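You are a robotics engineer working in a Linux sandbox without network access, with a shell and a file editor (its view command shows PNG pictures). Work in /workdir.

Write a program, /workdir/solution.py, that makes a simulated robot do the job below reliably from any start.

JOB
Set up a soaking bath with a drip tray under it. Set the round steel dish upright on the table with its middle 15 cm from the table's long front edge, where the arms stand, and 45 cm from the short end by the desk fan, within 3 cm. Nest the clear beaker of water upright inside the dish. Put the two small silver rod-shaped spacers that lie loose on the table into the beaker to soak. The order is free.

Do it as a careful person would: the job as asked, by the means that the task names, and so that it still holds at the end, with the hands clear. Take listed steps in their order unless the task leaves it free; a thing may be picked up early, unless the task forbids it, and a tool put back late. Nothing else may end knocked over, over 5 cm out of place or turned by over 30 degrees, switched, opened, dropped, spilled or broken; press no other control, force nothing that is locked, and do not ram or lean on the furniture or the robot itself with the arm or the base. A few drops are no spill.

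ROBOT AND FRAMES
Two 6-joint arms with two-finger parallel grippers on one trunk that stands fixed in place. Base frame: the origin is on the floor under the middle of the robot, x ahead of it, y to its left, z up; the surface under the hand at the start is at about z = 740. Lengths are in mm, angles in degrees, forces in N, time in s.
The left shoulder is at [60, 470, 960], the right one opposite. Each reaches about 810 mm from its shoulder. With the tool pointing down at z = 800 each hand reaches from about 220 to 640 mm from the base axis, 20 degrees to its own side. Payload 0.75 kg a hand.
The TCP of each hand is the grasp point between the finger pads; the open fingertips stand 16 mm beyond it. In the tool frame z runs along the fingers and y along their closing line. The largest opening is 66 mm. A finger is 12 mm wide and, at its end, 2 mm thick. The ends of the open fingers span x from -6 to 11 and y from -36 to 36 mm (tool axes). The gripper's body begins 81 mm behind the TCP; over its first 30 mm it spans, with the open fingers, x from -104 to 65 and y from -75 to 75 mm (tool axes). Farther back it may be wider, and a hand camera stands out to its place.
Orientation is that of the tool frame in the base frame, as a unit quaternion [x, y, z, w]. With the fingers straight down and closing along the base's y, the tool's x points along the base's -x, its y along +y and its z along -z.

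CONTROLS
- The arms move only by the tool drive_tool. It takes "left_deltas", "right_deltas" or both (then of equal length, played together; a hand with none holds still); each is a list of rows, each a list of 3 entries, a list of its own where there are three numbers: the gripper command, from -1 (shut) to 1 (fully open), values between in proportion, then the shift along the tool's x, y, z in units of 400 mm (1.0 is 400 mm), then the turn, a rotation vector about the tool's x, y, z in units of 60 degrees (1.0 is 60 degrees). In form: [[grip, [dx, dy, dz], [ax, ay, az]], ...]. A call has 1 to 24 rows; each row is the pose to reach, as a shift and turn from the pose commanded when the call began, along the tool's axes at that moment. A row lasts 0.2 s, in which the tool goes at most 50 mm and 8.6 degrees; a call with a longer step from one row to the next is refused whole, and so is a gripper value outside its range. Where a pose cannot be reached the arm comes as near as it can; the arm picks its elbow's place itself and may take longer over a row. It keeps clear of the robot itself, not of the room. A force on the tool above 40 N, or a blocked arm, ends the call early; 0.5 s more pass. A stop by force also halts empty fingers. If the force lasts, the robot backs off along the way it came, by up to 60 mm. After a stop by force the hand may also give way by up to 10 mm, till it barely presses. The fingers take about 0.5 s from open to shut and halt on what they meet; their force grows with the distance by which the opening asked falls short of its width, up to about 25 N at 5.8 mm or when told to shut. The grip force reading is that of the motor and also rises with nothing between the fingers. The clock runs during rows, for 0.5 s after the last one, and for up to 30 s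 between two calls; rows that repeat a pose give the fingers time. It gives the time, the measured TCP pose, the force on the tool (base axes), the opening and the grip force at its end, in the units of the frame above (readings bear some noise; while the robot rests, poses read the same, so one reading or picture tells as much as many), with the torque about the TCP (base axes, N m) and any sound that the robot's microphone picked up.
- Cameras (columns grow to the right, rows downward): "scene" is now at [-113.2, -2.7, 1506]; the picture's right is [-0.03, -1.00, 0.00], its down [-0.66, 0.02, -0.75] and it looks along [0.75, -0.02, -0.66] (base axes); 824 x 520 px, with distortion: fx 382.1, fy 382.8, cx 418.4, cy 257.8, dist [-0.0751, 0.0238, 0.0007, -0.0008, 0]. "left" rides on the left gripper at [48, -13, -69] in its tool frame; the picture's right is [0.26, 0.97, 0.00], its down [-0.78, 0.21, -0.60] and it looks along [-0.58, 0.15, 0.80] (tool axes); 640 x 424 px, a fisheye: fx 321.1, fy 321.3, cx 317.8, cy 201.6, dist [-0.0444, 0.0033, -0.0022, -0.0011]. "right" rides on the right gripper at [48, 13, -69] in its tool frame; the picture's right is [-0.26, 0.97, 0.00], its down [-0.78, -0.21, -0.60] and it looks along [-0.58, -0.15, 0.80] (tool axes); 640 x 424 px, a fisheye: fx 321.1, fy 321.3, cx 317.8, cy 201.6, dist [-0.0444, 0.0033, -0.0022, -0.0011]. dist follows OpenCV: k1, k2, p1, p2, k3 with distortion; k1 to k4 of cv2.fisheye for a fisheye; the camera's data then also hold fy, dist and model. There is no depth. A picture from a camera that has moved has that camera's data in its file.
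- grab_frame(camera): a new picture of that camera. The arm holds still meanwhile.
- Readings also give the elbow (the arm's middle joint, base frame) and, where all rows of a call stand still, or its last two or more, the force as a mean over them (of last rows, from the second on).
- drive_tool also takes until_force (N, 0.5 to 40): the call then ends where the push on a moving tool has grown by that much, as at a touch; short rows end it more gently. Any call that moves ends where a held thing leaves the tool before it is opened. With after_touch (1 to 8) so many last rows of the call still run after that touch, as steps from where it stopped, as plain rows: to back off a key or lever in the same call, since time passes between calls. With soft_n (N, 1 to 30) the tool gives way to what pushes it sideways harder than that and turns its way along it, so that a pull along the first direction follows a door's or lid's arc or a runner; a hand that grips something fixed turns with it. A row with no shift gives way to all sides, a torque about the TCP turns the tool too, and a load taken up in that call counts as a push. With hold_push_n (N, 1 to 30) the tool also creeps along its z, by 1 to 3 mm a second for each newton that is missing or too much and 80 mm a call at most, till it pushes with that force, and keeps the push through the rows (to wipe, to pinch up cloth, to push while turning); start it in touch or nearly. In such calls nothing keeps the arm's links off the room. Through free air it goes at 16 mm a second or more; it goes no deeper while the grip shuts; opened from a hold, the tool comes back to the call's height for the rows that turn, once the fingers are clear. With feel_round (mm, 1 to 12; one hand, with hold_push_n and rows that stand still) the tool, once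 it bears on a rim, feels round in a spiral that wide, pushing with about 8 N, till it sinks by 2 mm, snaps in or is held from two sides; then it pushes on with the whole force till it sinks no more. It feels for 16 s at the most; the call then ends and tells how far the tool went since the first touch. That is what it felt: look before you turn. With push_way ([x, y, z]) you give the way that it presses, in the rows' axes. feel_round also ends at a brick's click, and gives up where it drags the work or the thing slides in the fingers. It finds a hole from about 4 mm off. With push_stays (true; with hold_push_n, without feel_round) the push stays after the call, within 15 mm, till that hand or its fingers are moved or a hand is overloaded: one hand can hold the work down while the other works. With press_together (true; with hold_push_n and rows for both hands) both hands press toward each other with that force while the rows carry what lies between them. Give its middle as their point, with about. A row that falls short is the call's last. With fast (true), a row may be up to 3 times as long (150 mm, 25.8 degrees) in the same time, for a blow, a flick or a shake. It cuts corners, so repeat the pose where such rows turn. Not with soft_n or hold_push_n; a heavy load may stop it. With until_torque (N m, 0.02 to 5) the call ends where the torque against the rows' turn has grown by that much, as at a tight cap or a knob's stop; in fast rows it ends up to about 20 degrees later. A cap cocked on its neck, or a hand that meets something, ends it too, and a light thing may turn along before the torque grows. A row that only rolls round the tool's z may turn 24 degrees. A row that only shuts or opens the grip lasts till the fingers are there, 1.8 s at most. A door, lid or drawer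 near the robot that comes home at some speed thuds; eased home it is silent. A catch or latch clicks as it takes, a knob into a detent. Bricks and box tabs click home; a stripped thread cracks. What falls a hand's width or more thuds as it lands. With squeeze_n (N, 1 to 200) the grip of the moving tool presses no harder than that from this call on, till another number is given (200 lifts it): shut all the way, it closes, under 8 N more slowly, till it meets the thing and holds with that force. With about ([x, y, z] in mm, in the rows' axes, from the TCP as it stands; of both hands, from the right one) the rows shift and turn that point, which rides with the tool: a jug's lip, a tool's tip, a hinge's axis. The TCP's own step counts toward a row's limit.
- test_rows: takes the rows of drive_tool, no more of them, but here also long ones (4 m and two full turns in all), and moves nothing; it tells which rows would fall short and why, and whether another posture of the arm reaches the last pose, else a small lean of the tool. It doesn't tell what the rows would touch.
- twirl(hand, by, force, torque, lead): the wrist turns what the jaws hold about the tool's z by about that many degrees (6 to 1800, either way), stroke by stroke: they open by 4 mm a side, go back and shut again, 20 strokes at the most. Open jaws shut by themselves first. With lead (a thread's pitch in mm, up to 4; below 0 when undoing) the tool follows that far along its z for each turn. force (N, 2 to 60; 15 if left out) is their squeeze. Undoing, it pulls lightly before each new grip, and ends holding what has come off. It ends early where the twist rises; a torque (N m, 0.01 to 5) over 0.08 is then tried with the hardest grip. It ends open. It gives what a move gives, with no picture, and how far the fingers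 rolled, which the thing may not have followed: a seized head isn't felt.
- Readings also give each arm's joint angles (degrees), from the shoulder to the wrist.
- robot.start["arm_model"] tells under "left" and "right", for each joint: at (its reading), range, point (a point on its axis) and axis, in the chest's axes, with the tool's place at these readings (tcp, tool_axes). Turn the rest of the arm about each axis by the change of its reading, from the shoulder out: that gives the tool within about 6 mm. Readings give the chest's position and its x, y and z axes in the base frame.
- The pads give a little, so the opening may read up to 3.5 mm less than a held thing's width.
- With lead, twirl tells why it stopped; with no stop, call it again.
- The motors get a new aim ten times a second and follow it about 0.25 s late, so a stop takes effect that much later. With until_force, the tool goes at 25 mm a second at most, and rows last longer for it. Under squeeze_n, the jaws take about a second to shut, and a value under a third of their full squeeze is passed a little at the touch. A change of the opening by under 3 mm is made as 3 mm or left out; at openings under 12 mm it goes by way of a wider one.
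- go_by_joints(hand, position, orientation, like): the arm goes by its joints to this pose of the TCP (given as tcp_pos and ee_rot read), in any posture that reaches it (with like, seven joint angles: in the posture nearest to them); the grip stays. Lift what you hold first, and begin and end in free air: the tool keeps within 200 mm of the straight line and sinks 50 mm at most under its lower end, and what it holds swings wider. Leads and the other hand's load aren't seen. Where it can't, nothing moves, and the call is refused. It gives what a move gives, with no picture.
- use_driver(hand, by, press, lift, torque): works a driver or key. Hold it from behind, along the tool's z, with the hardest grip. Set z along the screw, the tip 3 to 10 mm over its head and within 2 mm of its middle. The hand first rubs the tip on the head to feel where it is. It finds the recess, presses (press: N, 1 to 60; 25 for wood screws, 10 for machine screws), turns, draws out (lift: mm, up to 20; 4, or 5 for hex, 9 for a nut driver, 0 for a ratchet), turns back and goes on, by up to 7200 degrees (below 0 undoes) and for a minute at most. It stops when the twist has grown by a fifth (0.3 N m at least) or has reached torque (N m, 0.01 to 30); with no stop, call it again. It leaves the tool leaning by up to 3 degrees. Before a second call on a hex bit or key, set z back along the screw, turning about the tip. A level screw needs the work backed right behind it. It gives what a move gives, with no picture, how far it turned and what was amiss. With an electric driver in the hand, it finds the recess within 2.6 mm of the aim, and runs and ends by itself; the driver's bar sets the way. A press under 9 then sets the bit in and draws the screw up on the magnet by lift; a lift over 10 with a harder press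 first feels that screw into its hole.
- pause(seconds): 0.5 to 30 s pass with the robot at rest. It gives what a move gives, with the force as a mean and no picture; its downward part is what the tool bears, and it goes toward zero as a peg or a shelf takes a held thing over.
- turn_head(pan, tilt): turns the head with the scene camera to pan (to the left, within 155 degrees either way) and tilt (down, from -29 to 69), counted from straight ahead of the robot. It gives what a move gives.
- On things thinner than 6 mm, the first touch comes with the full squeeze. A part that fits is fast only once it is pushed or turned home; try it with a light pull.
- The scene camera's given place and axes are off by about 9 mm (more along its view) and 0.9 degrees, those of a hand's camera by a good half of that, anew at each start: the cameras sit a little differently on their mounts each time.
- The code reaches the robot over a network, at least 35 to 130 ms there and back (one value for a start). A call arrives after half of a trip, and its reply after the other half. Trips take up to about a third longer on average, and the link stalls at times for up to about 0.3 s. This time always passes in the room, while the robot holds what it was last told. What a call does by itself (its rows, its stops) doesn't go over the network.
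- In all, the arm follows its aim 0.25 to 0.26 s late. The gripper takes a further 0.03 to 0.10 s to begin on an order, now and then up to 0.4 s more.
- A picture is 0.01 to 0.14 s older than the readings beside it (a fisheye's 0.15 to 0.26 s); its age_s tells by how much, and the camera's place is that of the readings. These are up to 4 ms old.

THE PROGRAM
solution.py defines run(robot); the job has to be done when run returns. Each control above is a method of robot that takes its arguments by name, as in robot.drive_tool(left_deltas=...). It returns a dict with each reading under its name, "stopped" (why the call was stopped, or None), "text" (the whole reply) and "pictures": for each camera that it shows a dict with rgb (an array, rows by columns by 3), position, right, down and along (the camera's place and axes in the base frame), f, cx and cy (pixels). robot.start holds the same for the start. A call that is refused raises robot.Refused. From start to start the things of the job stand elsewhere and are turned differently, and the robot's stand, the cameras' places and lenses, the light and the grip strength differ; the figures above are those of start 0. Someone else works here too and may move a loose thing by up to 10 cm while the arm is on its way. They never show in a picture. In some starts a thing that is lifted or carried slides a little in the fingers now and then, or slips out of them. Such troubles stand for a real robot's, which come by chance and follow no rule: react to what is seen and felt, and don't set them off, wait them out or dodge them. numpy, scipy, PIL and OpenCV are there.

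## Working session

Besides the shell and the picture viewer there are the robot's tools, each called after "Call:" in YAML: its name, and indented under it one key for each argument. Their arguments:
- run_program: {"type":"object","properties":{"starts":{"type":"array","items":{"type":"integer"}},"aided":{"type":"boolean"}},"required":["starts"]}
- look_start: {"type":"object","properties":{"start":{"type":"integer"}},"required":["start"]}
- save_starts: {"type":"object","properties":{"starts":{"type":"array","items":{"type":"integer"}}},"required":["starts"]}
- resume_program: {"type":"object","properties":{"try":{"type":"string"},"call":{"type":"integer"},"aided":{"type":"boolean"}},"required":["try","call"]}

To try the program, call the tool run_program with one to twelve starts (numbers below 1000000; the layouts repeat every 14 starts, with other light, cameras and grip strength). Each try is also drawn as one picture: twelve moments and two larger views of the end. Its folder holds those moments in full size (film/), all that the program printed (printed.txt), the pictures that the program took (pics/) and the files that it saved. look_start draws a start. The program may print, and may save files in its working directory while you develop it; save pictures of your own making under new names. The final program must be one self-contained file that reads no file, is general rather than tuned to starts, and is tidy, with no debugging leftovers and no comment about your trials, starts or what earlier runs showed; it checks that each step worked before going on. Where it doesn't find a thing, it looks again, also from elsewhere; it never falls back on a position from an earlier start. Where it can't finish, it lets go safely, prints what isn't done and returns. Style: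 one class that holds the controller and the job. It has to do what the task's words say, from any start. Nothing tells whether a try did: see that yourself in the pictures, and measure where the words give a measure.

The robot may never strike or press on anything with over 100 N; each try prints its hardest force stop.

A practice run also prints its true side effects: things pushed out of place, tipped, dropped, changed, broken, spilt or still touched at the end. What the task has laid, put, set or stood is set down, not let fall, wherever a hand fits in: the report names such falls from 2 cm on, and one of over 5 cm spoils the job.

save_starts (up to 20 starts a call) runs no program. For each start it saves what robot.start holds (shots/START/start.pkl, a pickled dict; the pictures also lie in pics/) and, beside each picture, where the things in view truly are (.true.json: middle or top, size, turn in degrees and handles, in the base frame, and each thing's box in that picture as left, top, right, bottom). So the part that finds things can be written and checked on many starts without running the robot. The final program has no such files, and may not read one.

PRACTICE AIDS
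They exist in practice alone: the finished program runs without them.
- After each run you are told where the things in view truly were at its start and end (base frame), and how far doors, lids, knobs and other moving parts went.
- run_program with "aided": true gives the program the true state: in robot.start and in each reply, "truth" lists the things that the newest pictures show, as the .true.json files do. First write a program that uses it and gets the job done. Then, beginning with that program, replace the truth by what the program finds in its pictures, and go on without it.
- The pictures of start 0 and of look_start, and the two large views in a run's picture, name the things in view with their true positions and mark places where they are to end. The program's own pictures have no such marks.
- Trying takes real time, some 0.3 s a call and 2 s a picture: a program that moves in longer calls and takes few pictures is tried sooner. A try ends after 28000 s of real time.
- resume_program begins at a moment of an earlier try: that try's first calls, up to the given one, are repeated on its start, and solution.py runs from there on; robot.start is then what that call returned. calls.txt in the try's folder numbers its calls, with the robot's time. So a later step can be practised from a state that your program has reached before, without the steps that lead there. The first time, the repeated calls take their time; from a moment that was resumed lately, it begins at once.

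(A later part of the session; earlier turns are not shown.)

View /workdir/v/a.png

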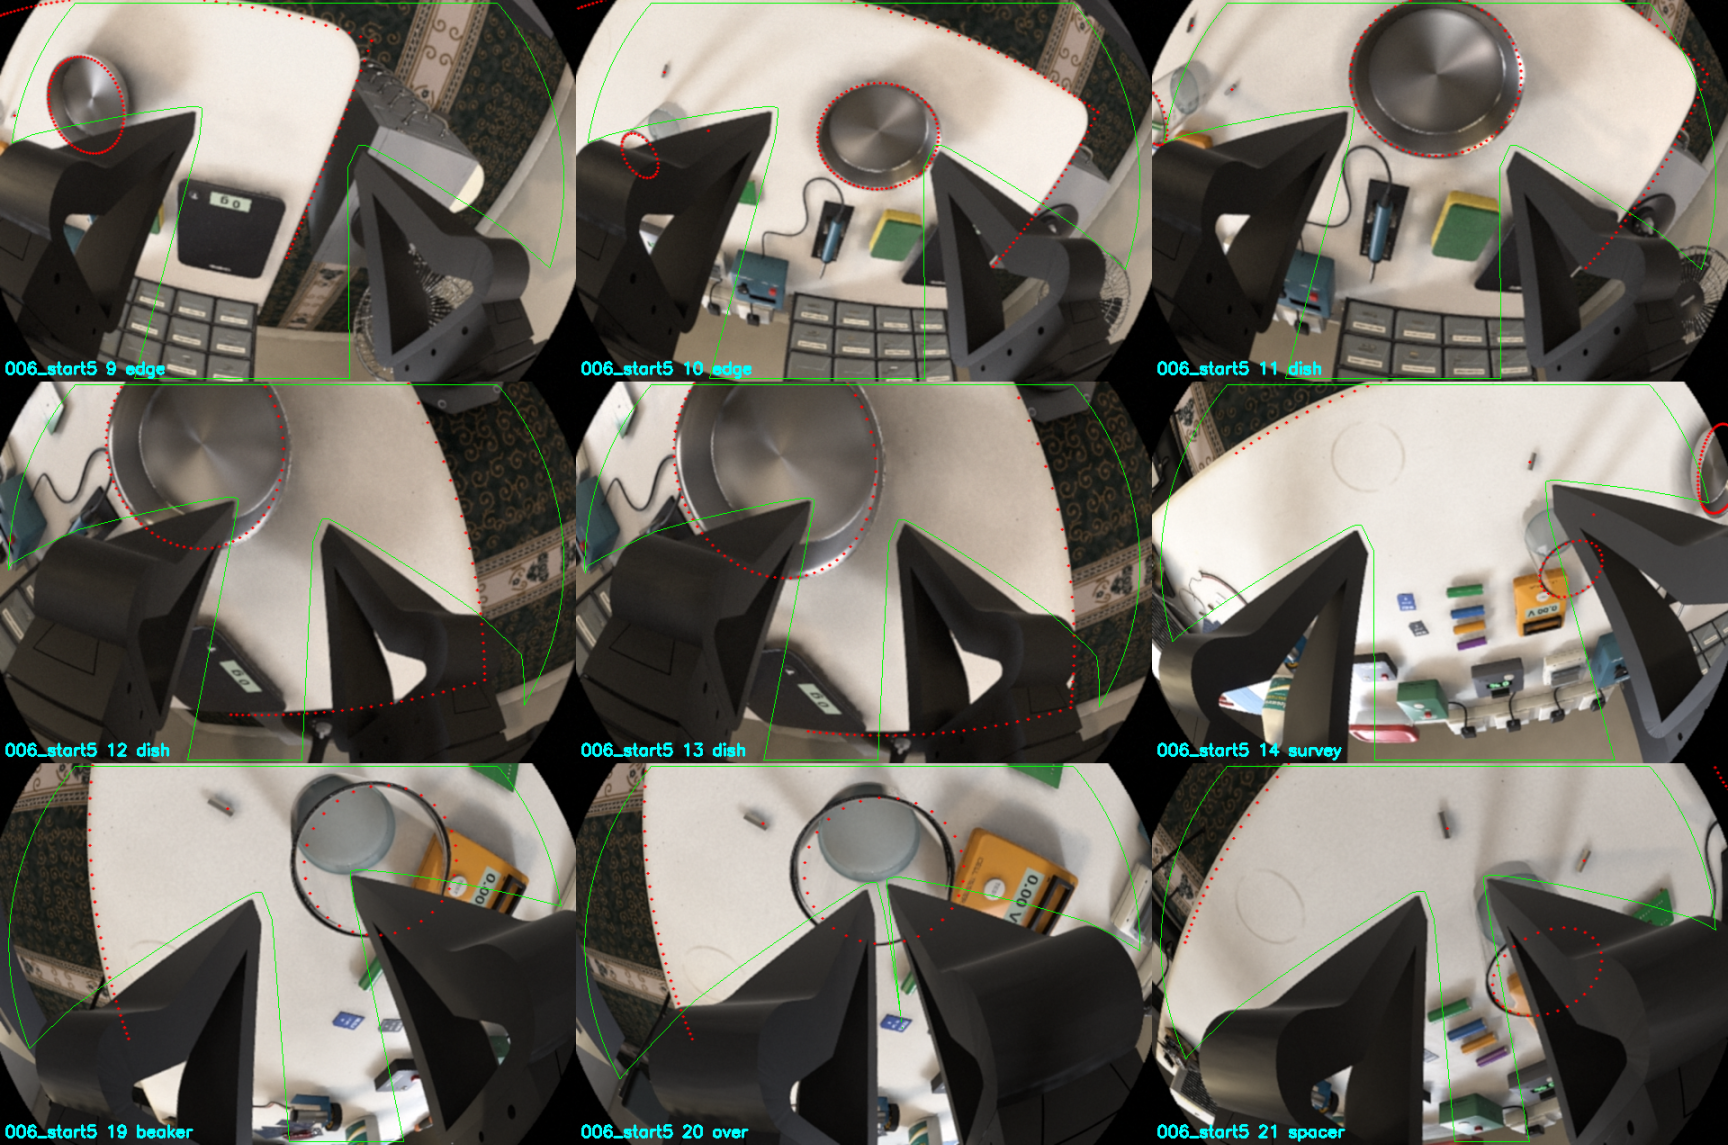

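```bash
cd /workdir && ls && ls src dev runs && cat mk.sh && cat src/a_head.py src/b_geom.py src/c_calib.py
```

```text
ba.py
camlib.py
dev
dv.py
kin.py
mk.sh
mont.py
pics
runs
shots
sol.py
solution.py
src
start0
t1.py
t2.py
t3.py
t4.py
t5.py
t6.py
t6b.py
tab.py
truepose.py
v
dev:
base.py
e1.py
e2.py
e3.py
e4.py
e5.py
hook.py

runs:
002_start0
003_start0
004_start0
005_start1
005_start2
005_start3
006_start5

src:
a_head.py
b_geom.py
c_calib.py
e_ctrl.py
#!/bin/bash
# mk.sh [dev file]: build solution.py
cd /workdir
if [ -n "$1" ]; then cat src/[a-y]_*.py dev/hook.py $1 > solution.py; else cat src/[a-z]_*.py > solution.py; fi
cat src/[a-y]_*.py > sol.py
python3 -c "import ast;ast.parse(open('solution.py').read())"
"""Set up a soaking bath: dish at its place, beaker in the dish, two spacers in the beaker.

Lengths are in mm and angles in degrees. Each arm first calibrates its wrist and its camera from
a few pictures; every grasp and every release is then aimed with that arm's own camera.
"""
from types import SimpleNamespace

import cv2
import numpy as np
from scipy import ndimage, signal
from scipy.optimize import least_squares
from scipy.spatial.transform import Rotation

# The job.
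FROM_FRONT, FROM_END = 150.0, 450.0
SPACER_COUNT = 2
TABLE_Z = 740.0

# The things: rim radius, rim height over the foot, and the dish's floor over its foot.
DISH_RADIUS, DISH_HEIGHT, DISH_FLOOR = 73.0, 42.0, 14.0
BEAKER_RADIUS, BEAKER_HEIGHT = 35.0, 95.0
SPACER_LENGTH, SPACER_WIDTH = 20.0, 5.5

# The robot.
SIDE = {"left": 1.0, "right": -1.0}
JOINTS = [0, 1, 3, 4, 5, 6]
FULL_GAP = 66.0
TIP = 16.0                                   # the fingertips stand this far beyond the TCP
APEX = np.array([9.5, 1.0, TIP])             # fingertip corner next to the camera; y from the pad
LEAD_UP = np.array([0.15, 0.45, 0.40, 0.0, 0.0, 0.2])        # command ahead of a rising joint
LEAD_DOWN = np.array([-0.15, -1.30, -0.35, 0.0, -0.3, -0.2])  # and of a falling one
ELBOW_LEAST = 34.0                           # a straighter elbow is too near its singularity
UP = np.array([0.0, 0.0, 1.0])


class Trouble(Exception):
    """A step did not work; the job looks again and goes on from what it sees."""


# ---------------------------------------------------------------- geometry

def turn(degrees):
    """Rotation matrix of a rotation vector given in degrees."""
    return cv2.Rodrigues(np.radians(np.asarray(degrees, float)))[0]


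def turn_of(matrix):
    return np.degrees(Rotation.from_matrix(matrix).as_rotvec())


def heading(degrees):
    return np.array([np.cos(np.radians(degrees)), np.sin(np.radians(degrees)), 0.0])


def bearing(vector):
    return float(np.degrees(np.arctan2(vector[1], vector[0])))


def wrapped(degrees, period=360.0):
    return (degrees + period / 2) % period - period / 2


def apart(a, b):
    """Distance as seen from above."""
    return float(np.hypot(a[0] - b[0], a[1] - b[1]))


def at_height(point, z):
    return np.array([point[0], point[1], z], float)


def pointing(yaw=0.0, lean=0.0, toward=0.0):
    """Tool axes: fingers down, the camera facing `yaw`, the tips swung out by `lean` `toward`."""
    return turn(heading(toward - 90.0) * lean) @ turn(UP * yaw) @ np.diag([-1.0, 1.0, -1.0])


def circle(centre, radius, count=72):
    angles = np.linspace(0, 2 * np.pi, count, endpoint=False)
    return centre + radius * np.stack([np.cos(angles), np.sin(angles), 0 * angles], -1)


def forward(arm, joints):
    """TCP, tool axes, joint axes and joint points that the motors would read at these joints."""
    rot, shift, axes, points = np.eye(3), np.zeros(3), [], []
    for axis, point, angle in zip(arm.axes, arm.points, joints - arm.zero):
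        axes.append(rot @ axis)
        points.append(rot @ point + shift)
        step = turn(axis * angle)
        shift = shift + rot @ (point - step @ point)
        rot = rot @ step
    return rot @ arm.tcp + shift, rot @ arm.tool, np.array(axes), np.array(points)


def inverse(arm, pos, rot, joints, twist=(0.0, 0.0, 0.0)):
    """Joints near the given ones for a pose, with the wrist joints off by `twist`; else None."""
    joints = np.array(joints, float)
    for _ in range(40):
        tcp, tool, axes, points = forward(arm, joints)
        miss = np.r_[pos - tcp, 3.0 * turn_of(rot @ (turn(twist @ axes[3:]) @ tool).T)]
        if np.abs(miss).max() < 0.02:
            return joints
        jacobian = np.r_[np.radians(np.cross(axes, tcp - points)).T, 3.0 * axes.T]
        step = np.linalg.solve(jacobian.T @ jacobian + 1e-3 * np.eye(6), jacobian.T @ miss)
        joints += step * min(1.0, 25.0 / np.abs(step).max())
    return None


def project(view, points):
    """Pixels of points in the base frame."""
    x, y, z = np.moveaxis((np.asarray(points, float) - view.pos) @ view.axes, -1, 0)
    if view.fisheye:
        radial = np.hypot(x, y) + 1e-9
        angle = np.arctan2(radial, z)
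        scale = angle * np.polyval(np.r_[view.dist[3::-1], 1.0], np.minimum(angle, 1.5) ** 2) / radial
        u, v = x * scale, y * scale
    else:
        k1, k2, p1, p2, k3 = view.dist
        x, y = x / np.maximum(z, 1.0), y / np.maximum(z, 1.0)
        r2 = np.minimum(x * x + y * y, 4.0)
        scale = 1 + r2 * (k1 + r2 * (k2 + r2 * k3))
        u = x * scale + 2 * p1 * x * y + p2 * (r2 + 2 * x * x)
        v = y * scale + p1 * (r2 + 2 * y * y) + 2 * p2 * x * y
    return np.stack([u, v], -1) * view.matrix.diagonal()[:2] + view.matrix[:2, 2]


def rays(view, pixels):
    """Unit directions, in the base frame, of pixels."""
    undistort = cv2.fisheye.undistortPoints if view.fisheye else cv2.undistortPoints
    flat = undistort(np.asarray(pixels, float).reshape(-1, 1, 2), view.matrix, view.dist).reshape(-1, 2)
    out = np.c_[flat, np.ones(len(flat))] @ view.axes.T
    return out / np.linalg.norm(out, axis=1, keepdims=True)


def sample(view, image, points):
    """Values of an image of this view at a two-dimensional array of points."""
    pixels = project(view, points).astype(np.float32)
    return cv2.remap(image, pixels[..., 0], pixels[..., 1], cv2.INTER_LINEAR)


def grid(low, high, z, step):
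    """Points of a level rectangle, with x along the first index and y along the second."""
    x, y = np.meshgrid(np.arange(low[0], high[0], step), np.arange(low[1], high[1], step), indexing="ij")
    return np.stack([x, y, np.full_like(x, z, dtype=float)], -1)


# ---------------------------------------------------------------- self-calibration

def matched_rays(views):
    """For each pair of views, the rays to the features of the room that both show."""
    sift, matcher, found, pairs = cv2.SIFT_create(1500, contrastThreshold=0.02), cv2.BFMatcher(), [], []
    for view in views:
        keys, marks = sift.detectAndCompute(view.grey.astype(np.uint8), (view.clear > 0.5).astype(np.uint8))
        found.append((np.array([key.pt for key in keys]) - 0.25, marks))
    for i, (spots_i, marks_i) in enumerate(found):
        for j, (spots_j, marks_j) in enumerate(found[:i]):
            if min(len(spots_i), len(spots_j)) < 10:
                continue
            good = [(a.queryIdx, a.trainIdx) for a, b in matcher.knnMatch(marks_i, marks_j, k=2)
                    if a.distance < 0.72 * b.distance
                    and np.linalg.norm(spots_i[a.queryIdx] - spots_j[a.trainIdx]) > 6]
            if len(good) >= 12:
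                first, second = np.array(good).T
                pairs.append((i, j, rays(views[i], spots_i[first]), rays(views[j], spots_j[second])))
    return pairs


def wrist_twist(views):
    """The wrist joints' remaining offsets, from how the room shifts as the hand moves; or None."""
    pairs = matched_rays(views)

    def misses(x):
        slack = x[3:].reshape(-1, 6)
        turns = [turn(x[:3] @ view.wrist + 0.2 * s[:3]) for view, s in zip(views, slack)]
        places = [view.tcp + t @ (view.pos - view.tcp) + 0.7 * s[3:] for view, t, s in zip(views, turns, slack)]
        out = []
        for i, j, first, second in pairs:
            normal = np.cross(places[i] - places[j], first @ turns[i].T)
            normal /= np.linalg.norm(normal, axis=1, keepdims=True)
            out.append((normal * (second @ turns[j].T)).sum(1) / 0.002)
        return np.concatenate(out)

    if len(pairs) < 3:
        return None
    x = np.zeros(3 + 6 * len(views))
    prior = np.r_[np.full(3, 1 / 6.0), np.ones(len(x) - 3)]
    for reach in (25.0, 10.0, 4.0, 2.0, 1.2, 1.2):
        weights = 1 / (1 + (misses(x) / reach) ** 2)
        x = least_squares(lambda y: np.r_[weights * misses(y), prior * y], x, max_nfev=6).x
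    return x[:3] if (np.abs(misses(x)) < 1.5).sum() >= 60 else None


def mount_shift(views):
    """How far the camera sits from its given place, in tool axes, from the fingertips; or None."""
    view = views[-1]
    brightest = np.max([v.grey / np.percentile(v.grey, 90) for v in views], 0).astype(np.float32)
    apexes = [APEX * [1, side, 1] + [0, side * view.gap / 2, 0] for side in (-1, 1)]

    def pixels(points):
        return project(view, view.tcp + np.asarray(points) @ view.tool.T)

    seen = []
    for apex in apexes:
        expected, ahead, behind = pixels([apex, apex + UP, apex * [1, 1.012, 1]])
        corner = np.round(expected).astype(int) - 50
        patch = cv2.resize(brightest[corner[1]:corner[1] + 100, corner[0]:corner[0] + 100], None, fx=3, fy=3)
        dark = ndimage.binary_opening(patch < np.percentile(patch, [8, 85]).mean(), np.ones((3, 3)))
        labels, count = ndimage.label(dark)
        if count == 0:
            return None
        spots = np.argwhere(labels == np.bincount(labels[dark]).argmax())[:, ::-1]
        seen.append(corner + (spots[np.argmax(spots @ (ahead - behind))] + 0.5) / 3 - 0.5)
    fit = least_squares(lambda shift: (pixels(apexes - shift) - seen).ravel(), np.zeros(3))
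    return fit.x if np.abs(fit.fun).max() < 2.0 and np.linalg.norm(fit.x) < 30.0 else None


def finger_points(side, gap):
    """Points along the edges of one finger, in tool axes."""
    levels = [(TIP, -1.0, 10.0, 2.0), (-44.0, -21.0, 27.0, 25.0), (-62.0, -27.0, 32.0, 27.0), (-81.0, -24.0, 26.0, 24.0)]
    corners = np.array([[[x, side * (gap / 2 + y), z] for x in (back, front) for y in (0.0, thick)]
                        for z, back, front, thick in levels])
    return np.concatenate([np.linspace(a, b, 7).reshape(-1, 3) for a, b in zip(corners, corners[1:])])


def clear_of_fingers(view):
    """Mask of the part of a hand camera's picture that shows the room."""
    rows, columns = np.indices(view.grey.shape)
    clear = (np.hypot(columns - view.matrix[0, 2], rows - view.matrix[1, 2]) < 312).astype(np.uint8)
    for side in (-1, 1):
        outline = project(view, view.tcp + finger_points(side, view.gap) @ view.tool.T)
        cv2.fillConvexPoly(clear, cv2.convexHull(np.round(outline).astype(np.int32)), 0)
    return cv2.erode(clear, np.ones((7, 7), np.uint8), borderValue=0).astype(np.float32)
```

```bash
cd /workdir && cat src/e_ctrl.py && cat dev/hook.py && cat dev/e5.py && cat dv.py mont.py camlib.py
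```

```text
class SoakingBath:
    """The controller of both arms and the job."""

    def __init__(self, robot):
        self.robot = robot
        self.reading = dict(robot.start)
        self.arms = {hand: self.new_arm(hand) for hand in SIDE}
        self.table = None           # the table's front left corner and the directions of its edges
        self.dish = None            # middle of the dish's rim
        self.beaker = None          # middle of the beaker's rim
        self.spout = None           # bearing of the beaker's spout
        self.soaking = 0            # spacers that lie in the beaker

    # ------------------------------------------------------------ controller

    def new_arm(self, hand):
        model = self.reading["arm_model"][hand]
        chest, origin = np.array(self.reading["chest axes"]).T, np.array(self.reading["chest position"])
        axes = np.array(model["axis"])[JOINTS] @ chest.T
        return SimpleNamespace(
            axes=axes / np.linalg.norm(axes, axis=1, keepdims=True),
            points=np.array(model["point"])[JOINTS] @ chest.T + origin,
            zero=np.array(model["at"])[JOINTS], limits=np.array(model["range"])[JOINTS],
            tcp=chest @ model["tcp"] + origin,
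            tool=Rotation.from_matrix(chest @ np.array(model["tool_axes"]).T).as_matrix(),
            command=self.read_pose(hand), grip=1.0, leads={1: LEAD_UP.copy(), -1: LEAD_DOWN.copy()},
            twist=np.zeros(3), mount=np.zeros(3), table_z=TABLE_Z)

    def read_pose(self, hand):
        return (np.array(self.reading[hand + "_tcp_pos"], float),
                Rotation.from_quat(self.reading[hand + "_ee_rot"]).as_matrix())

    def joints(self, hand):
        rounded = np.array(self.reading[hand + "_joint angles"], float)[JOINTS]
        exact = inverse(self.arms[hand], *self.read_pose(hand), rounded)
        return rounded if exact is None else exact

    def pose(self, hand):
        """The TCP and the tool's true axes."""
        arm = self.arms[hand]
        pos, rot = self.read_pose(hand)
        return pos, turn(arm.twist @ forward(arm, self.joints(hand))[2][3:]) @ rot

    def gap(self, hand):
        return self.reading[hand + "_finger_gap"]

    def posture(self, hand, pos, rot):
        """The joints for a pose that the arm reaches at ease, else None."""
        arm = self.arms[hand]
        wrist = pos - rot[:, 2] * np.linalg.norm(arm.tcp - arm.points[4])
        links = np.linalg.norm(np.diff(arm.points[[1, 2, 4]], axis=0), axis=1).sum()
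        if np.linalg.norm(wrist - arm.points[1]) > links:
            return None
        joints = inverse(arm, pos, rot, arm.zero, arm.twist)
        if joints is None:
            return None
        joints = wrapped(joints)
        within = (joints > arm.limits[:, 0] + 5).all() and (joints < arm.limits[:, 1] - 5).all()
        return joints if within and joints[2] > ELBOW_LEAST and abs(joints[3]) < 70 else None

    def drive(self, hand, aims):
        """Play commanded poses, split where a step is too long. False if the robot cut them short."""
        arm = self.arms[hand]
        steps, (pos, rot) = [], arm.command
        for next_pos, next_rot in aims:
            swing = turn_of(next_rot @ rot.T)
            parts = int(max(np.linalg.norm(next_pos - pos) / 48.0, np.linalg.norm(swing) / 8.3)) + 1
            steps += [(pos + (next_pos - pos) * k / parts, turn(swing * k / parts) @ rot) for k in range(1, parts + 1)]
            pos, rot = next_pos, next_rot
        for first in range(0, len(steps), 24):
            part, (pos, rot) = steps[first:first + 24], arm.command
            rows = [[arm.grip, (rot.T @ (p - pos) / 400.0).tolist(), (turn_of(rot.T @ r) / 60.0).tolist()]
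                    for p, r in part]
            reply = self.robot.drive_tool(**{hand + "_deltas": rows})
            self.reading.update(reply)
            arm.command = part[-1]
            if reply["stopped"] or "out of reach" in reply["text"]:
                arm.command = self.read_pose(hand)
                return False
        return True

    def move(self, hand, pos, rot=None, speed=200.0, gap=None, free=True):
        """Take the TCP straight to a pose, with each joint's command leading it by its friction.

        The leads are learnt from moves that are `free` of touch.
        """
        arm = self.arms[hand]
        start, start_rot = self.pose(hand)
        joints = self.joints(hand)
        pos, rot = np.asarray(pos, float), start_rot if rot is None else rot
        goal = self.posture(hand, pos, rot)
        tool_turn = turn_of(rot @ start_rot.T) @ UP
        if goal is not None:
            by_joints = (goal - joints) @ (forward(arm, joints)[2] @ UP * [1, 0, 0, 0, 0, 1])
            tool_turn += 360.0 * round((by_joints - tool_turn) / 360.0)
        rest = turn_of(rot @ (turn(UP * tool_turn) @ start_rot).T)
        seconds = max(np.linalg.norm(pos - start) / speed, np.hypot(tool_turn, np.linalg.norm(rest)) / min(30.0, speed / 3))
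        count = int(seconds / 0.2 * 1.3) + 2
        pace = np.minimum(1.0, np.minimum(np.arange(1, count + 1), np.arange(count, 0, -1)) / max(1.0, count / 4))
        commanded = inverse(arm, *arm.command, joints)
        lead = np.clip(0.0 if commanded is None else commanded - joints, *np.sort([arm.leads[-1], arm.leads[1]], 0))
        run, aims = np.zeros(6), []
        for share in np.cumsum(pace) / pace.sum():
            waypoint = start + (pos - start) * share, turn(rest * share) @ turn(UP * tool_turn * share) @ start_rot
            following = inverse(arm, *waypoint, joints, arm.twist)
            if following is None:
                raise Trouble(f"the {hand} arm does not reach {np.round(pos)}")
            step, joints = following - joints, following
            run = np.where(step * run < 0, step, run + step)
            lead = np.where(np.abs(run) < 0.04, lead, np.where(run > 0, arm.leads[1], arm.leads[-1]))
            aims.append(forward(arm, joints + lead)[:2])
        if gap is not None:
            arm.grip = 2.0 * gap / FULL_GAP - 1.0
        if not self.drive(hand, aims + aims[-1:]):
            raise Trouble(self.reading["stopped"] or f"the {hand} arm fell short")
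        if free:
            short = np.clip(joints - self.joints(hand), -0.6, 0.6)
            for way, leads in arm.leads.items():
                leads += 0.6 * short * (way * run > 0.4)

    def settle(self, hand, pos, rot=None, speed=200.0, gap=None, within=1.5):
        """Move, and correct what the soft joints leave."""
        rot = self.pose(hand)[1] if rot is None else rot
        for _ in range(3):
            self.move(hand, pos, rot, speed, gap)
            if np.abs(self.pose(hand)[0] - pos).max() < within:
                break

    def set_gap(self, hand, gap):
        arm = self.arms[hand]
        arm.grip = 2.0 * gap / FULL_GAP - 1.0
        self.drive(hand, [arm.command] * 2)

    def look(self, camera):
        """A new picture, with the camera's calibrated pose."""
        picture = self.robot.grab_frame(camera=camera)["pictures"][camera]
        rgb = picture["rgb"].astype(np.float32)
        view = SimpleNamespace(
            rgb=rgb, grey=rgb.mean(2), pos=np.array(picture["position"], float),
            axes=Rotation.from_matrix(np.array([picture[k] for k in ("right", "down", "along")]).T).as_matrix(),
            matrix=np.array([[picture["f"], 0, picture["cx"]], [0, picture["fy"], picture["cy"]], [0, 0, 1.0]]),
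            dist=np.array(picture["dist"], float), fisheye=picture["model"] == "fisheye",
            clear=np.ones(rgb.shape[:2], np.float32), table_z=TABLE_Z)
        if camera in self.arms:
            arm = self.arms[camera]
            view.tcp, view.tool = self.pose(camera)
            view.wrist, view.gap, view.table_z = forward(arm, self.joints(camera))[2][3:], self.gap(camera), arm.table_z
            correction = turn(arm.twist @ view.wrist)
            view.pos = view.tcp + correction @ (view.pos - view.tcp) + view.tool @ arm.mount
            view.axes = correction @ view.axes
            view.clear = clear_of_fingers(view)
        return view

    def park(self, hand):
        pos, _ = self.pose(hand)
        if pos[2] < TABLE_Z + 170:
            self.move(hand, at_height(pos, TABLE_Z + 180))
        self.move(hand, [250.0, SIDE[hand] * 330.0, TABLE_Z + 260], pointing(), gap=FULL_GAP)

    def calibrate(self, hand):
        """Find the wrist's offsets and the camera's place from pictures along a short tour."""
        arm, views = self.arms[hand], []
        tour = [(260, 300, 270), (260, 140, 270), (370, 130, 210), (360, 290, 200), (230, 220, 200), (310, 60, 240)]
        for count, (x, y, height) in enumerate(tour, 1):
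            self.move(hand, [x, SIDE[hand] * y, TABLE_Z + height], pointing(), gap=FULL_GAP)
            views.append(self.look(hand))
            if count >= 4:
                twist, mount = wrist_twist(views), mount_shift(views)
                if twist is not None and mount is not None:
                    arm.twist, arm.mount = arm.twist + twist, arm.mount + mount
                    return
        raise Trouble(f"the {hand} hand's camera could not be calibrated")


import pickle, time as _time, traceback
np.set_printoptions(precision=1,suppress=True,linewidth=200)
class Dev(SoakingBath):
    def __init__(s,robot):
        s.log=[]; s.f=open('log.txt','w'); s.truth={}; s.tag=''
        grab=robot.grab_frame
        class R:
            def __getattr__(_,k): return getattr(robot,k)
            def grab_frame(_,**k):
                o=grab(**k); s.now=o.get('truth',[]); s.taken=o.get('taken'); return o
        super().__init__(R())
    def say(s,*a): print('%.1f'%s.reading['time'],*a,file=s.f,flush=True)
    def things(s,k): return [x for x in s.now if k in x['name']]
    def peek(s,*k):
        s.robot.grab_frame(camera='scene'); s.say('   TRUE',[(x['name'].split()[-1],x['centre'],x['yaw'],x['tilt']) for n in k for x in s.things(n)])
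    def move(s,hand,pos,rot=None,*a,**k):
        try: super().move(hand,pos,rot,*a,**k)
        finally:
            p,R=s.pose(hand); s.say(hand[0],'move',np.array(pos,float),'err',p-pos,'' if rot is None else turn_of(R@rot.T),'gap',s.gap(hand),'F',s.reading[hand+'_wrist_force'],s.reading['stopped'] or '')
    def look(s,c):
        v=super().look(c); d=dict(vars(v)); d['rgb']=v.rgb.astype(np.uint8); d.pop('grey'); d['clear']=np.packbits(v.clear>.5)
        d.update(cam=c,tag=s.tag,truth=[x for x in s.now if any(k in x['name'] for k in('dish','beaker','spacer','strip'))],time=s.reading['time']); s.log.append(d); s.say('look',c,len(s.log)-1,s.tag); return v
    def save(s): pickle.dump(s.log,open('log.pkl','wb'))
def run(robot):
    s=Dev(robot)
    try:
        s.park('right'); s.tag='cal'; t=_time.process_time(); s.calibrate('left'); s.park('left'); s.calibrate('right'); s.park('right')
        for h in SIDE: print(h,s.arms[h].twist,s.arms[h].mount)
        robot.turn_head(pan=0,tilt=50); s.tag='scene'; s.look('scene')
        D=np.array(s.things('dish')[0]['centre']); B=np.array(s.things('beaker')[0]['centre']); S=s.things('spacer'); T=s.things('strip')[0]['top']
        front=T[0]-135; end=T[1]+590
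        s.tag='edge'
        for p in [(front+40,end-100,1000),(front+50,end-400,1000)]: s.move('left',p,pointing()); s.look('left')
        s.tag='dish'; s.move('left',at_height(D-[10,0,0],930),pointing()); s.look('left')
        a=bearing(s.arms['left'].points[1]-D); R=pointing(a-90,16,a+180); g=at_height(D,782)+heading(a)*71
        s.move('left',g-R[:,2]*80,R,gap=36); s.look('left'); s.move('left',g-R[:,2]*40,R); s.look('left'); s.park('left')
        s.tag='survey'
        for p in [(front+70,end-750,970),(front+70,end-560,970),(front+190,end-560,950),(front+190,end-750,950)]:
            if s.posture('right',np.array(p),pointing()) is not None: s.move('right',p,pointing()); s.look('right')
        s.tag='beaker'; s.move('right',at_height(B,940),pointing()); s.look('right')
        a=bearing(s.arms['right'].points[1]-B); R=pointing(a+90)
        s.move('right',at_height(B,880)+heading(a)*34,R,gap=32); s.look('right')
        s.tag='over'; s.move('right',at_height(B,880),R,gap=5); s.look('right')
        for x in S:
            s.tag='spacer'; c=np.array(x['centre']); R=pointing(wrapped(x['yaw']-40,180)+40)
            s.move('right',at_height(s.pose('right')[0],890)); s.move('right',at_height(c,880),R,gap=22); s.look('right')
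            if apart(c,B)>130: s.move('right',at_height(c,790),R); s.look('right')
        s.park('right')
    except Exception: print(traceback.format_exc()[-600:])
    s.save()
import pickle,glob,sys,numpy as np,cv2,importlib
from types import SimpleNamespace
import sol
from sol import *
from mont import mont
np.set_printoptions(precision=1,suppress=True,linewidth=200)
def views(run):
    out=[]
    for d in pickle.load(open(run+'/log.pkl','rb')):
        v=SimpleNamespace(**d); v.u8=v.rgb; v.rgb=v.rgb.astype(np.float32); v.grey=v.rgb.mean(2)
        v.clear=np.ones_like(v.grey) if v.cam=='scene' else clear_of_fingers(v); v.run=run; v.i=len(out); out.append(v)
    return out
def tr(v,k): return [x for x in v.truth if k in x['name']]
def dots(im,U,col=(0,0,255),f=1):
    for u in np.reshape(U,(-1,2))*f:
        if np.abs(u).max()<5000: cv2.circle(im,(int(round(u[0]*8)),int(round(u[1]*8))),8,col,-1,cv2.LINE_AA,3)
def overlay(v):
    im=v.u8[...,::-1].copy()
    for x in tr(v,'dish'): dots(im,project(v,circle(at_height(x['centre'],782),73)))
    for x in tr(v,'beaker'): dots(im,project(v,circle(at_height(x['centre'],x['foot_top_z'][1]),35,30)))
    for x in tr(v,'spacer'): dots(im,project(v,[x['centre']]))
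    for x in tr(v,'strip'):
        f=x['top'][0]-135; l=x['top'][1]+590
        dots(im,project(v,np.r_[np.linspace([f,l,740],[f,l-1000,740],70),np.linspace([f,l,740],[f+400,l,740],30)]))
    cv2.drawContours(im,cv2.findContours((v.clear>.5).astype(np.uint8),cv2.RETR_LIST,cv2.CHAIN_APPROX_NONE)[0],-1,(0,255,0),1)
    cv2.putText(im,f'{v.run[5:]} {v.i} {v.tag}',(5,415),0,.6,(255,255,0),2)
    return cv2.resize(im,(640,424))
if __name__=='__main__':
    V=views(sys.argv[1]); mont([overlay(V[int(i)]) for i in sys.argv[3:]],3,float(sys.argv[2]))
from camlib import *
import sys
def mont(ims,cols=3,f=1.,out='v/a.png'):
    ims=list(ims)
    while len(ims)%cols: ims.append(ims[0]*0)
    im=np.vstack([np.hstack(ims[i:i+cols]) for i in range(0,len(ims),cols)])
    cv2.imwrite(out,cv2.resize(im,None,fx=f,fy=f,interpolation=cv2.INTER_AREA if f<1 else cv2.INTER_CUBIC))
if __name__=='__main__':
    L=pickle.load(open(sys.argv[1]+'/log.pkl','rb'))
    mont([L[int(i)]['pic']['rgb'][...,::-1] for i in sys.argv[3:]],3,float(sys.argv[2]))
import numpy as np, cv2, json, pickle
from scipy.spatial.transform import Rotation as Rot
class Cam:
    def __init__(s,p,rgb=None):
        s.rgb=p.get('rgb',rgb); s.pos=np.array(p['position'],float)
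        R=np.array([p['right'],p['down'],p['along']],float).T
        u,_,vt=np.linalg.svd(R); s.R=u@vt
        s.K=np.array([[p['f'],0,p['cx']],[0,p['fy'],p['cy']],[0,0,1.]]); s.d=np.array(p['dist'],float); s.fish=p['model']=='fisheye'
    def proj(s,P):
        P=np.asarray(P,float); sh=P.shape[:-1]
        Q=(P.reshape(-1,3)-s.pos)@s.R
        return s.projc(Q).reshape(*sh,2)
    def projc(s,Q):
        if s.fish:
            r=np.hypot(Q[:,0],Q[:,1])+1e-9; th=np.arctan2(r,Q[:,2]); t2=th*th
            k=s.d; td=th*(1+t2*(k[0]+t2*(k[1]+t2*(k[2]+t2*k[3]))))
            x=Q[:,0]*td/r; y=Q[:,1]*td/r
        else:
            a=Q[:,0]/Q[:,2]; b=Q[:,1]/Q[:,2]; r2=a*a+b*b; k1,k2,p1,p2,k3=s.d
            g=1+r2*(k1+r2*(k2+r2*k3)); x=a*g+2*p1*a*b+p2*(r2+2*a*a); y=b*g+p1*(r2+2*b*b)+2*p2*a*b
        return np.stack([x*s.K[0,0]+s.K[0,2],y*s.K[1,1]+s.K[1,2]],-1)
    def rayc(s,uv):
        uv=np.asarray(uv,float).reshape(-1,1,2)
        n=(cv2.fisheye.undistortPoints(uv,s.K,s.d) if s.fish else cv2.undistortPoints(uv,s.K,s.d)).reshape(-1,2)
        v=np.c_[n,np.ones(len(n))]; return v/np.linalg.norm(v,axis=1)[:,None]
    def ray(s,uv): return s.rayc(uv)@s.R.T
    def onz(s,uv,z):
        r=s.ray(uv); return s.pos+r*((z-s.pos[2])/r[:,2])[:,None]
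    def ortho(s,x0,x1,y0,y1,z,res):
        X,Y=np.meshgrid(np.arange(x1,x0,-res),np.arange(y1,y0,-res),indexing='ij')
        uv=s.proj(np.stack([X,Y,np.full_like(X,z,dtype=float)],-1)).astype(np.float32)
        return cv2.remap(s.rgb,uv[...,0],uv[...,1],cv2.INTER_CUBIC)
def circ(c,r,z,n=90):
    a=np.linspace(0,2*np.pi,n,endpoint=False); return np.c_[c[0]+r*np.cos(a),c[1]+r*np.sin(a),np.full(n,z)]
def load(png):
    return Cam(json.load(open(png[:-4]+'.json')),cv2.imread(png)[...,::-1].copy())
def truth(s):
    out={}
    for c in ['scene','left','right']:
        for x in json.load(open(f'shots/{s}/pics/000_{c}.true.json'))['things']:
            out[(x['name'],tuple(x.get('centre',x.get('top'))))]=x
    return list(out.values())
```

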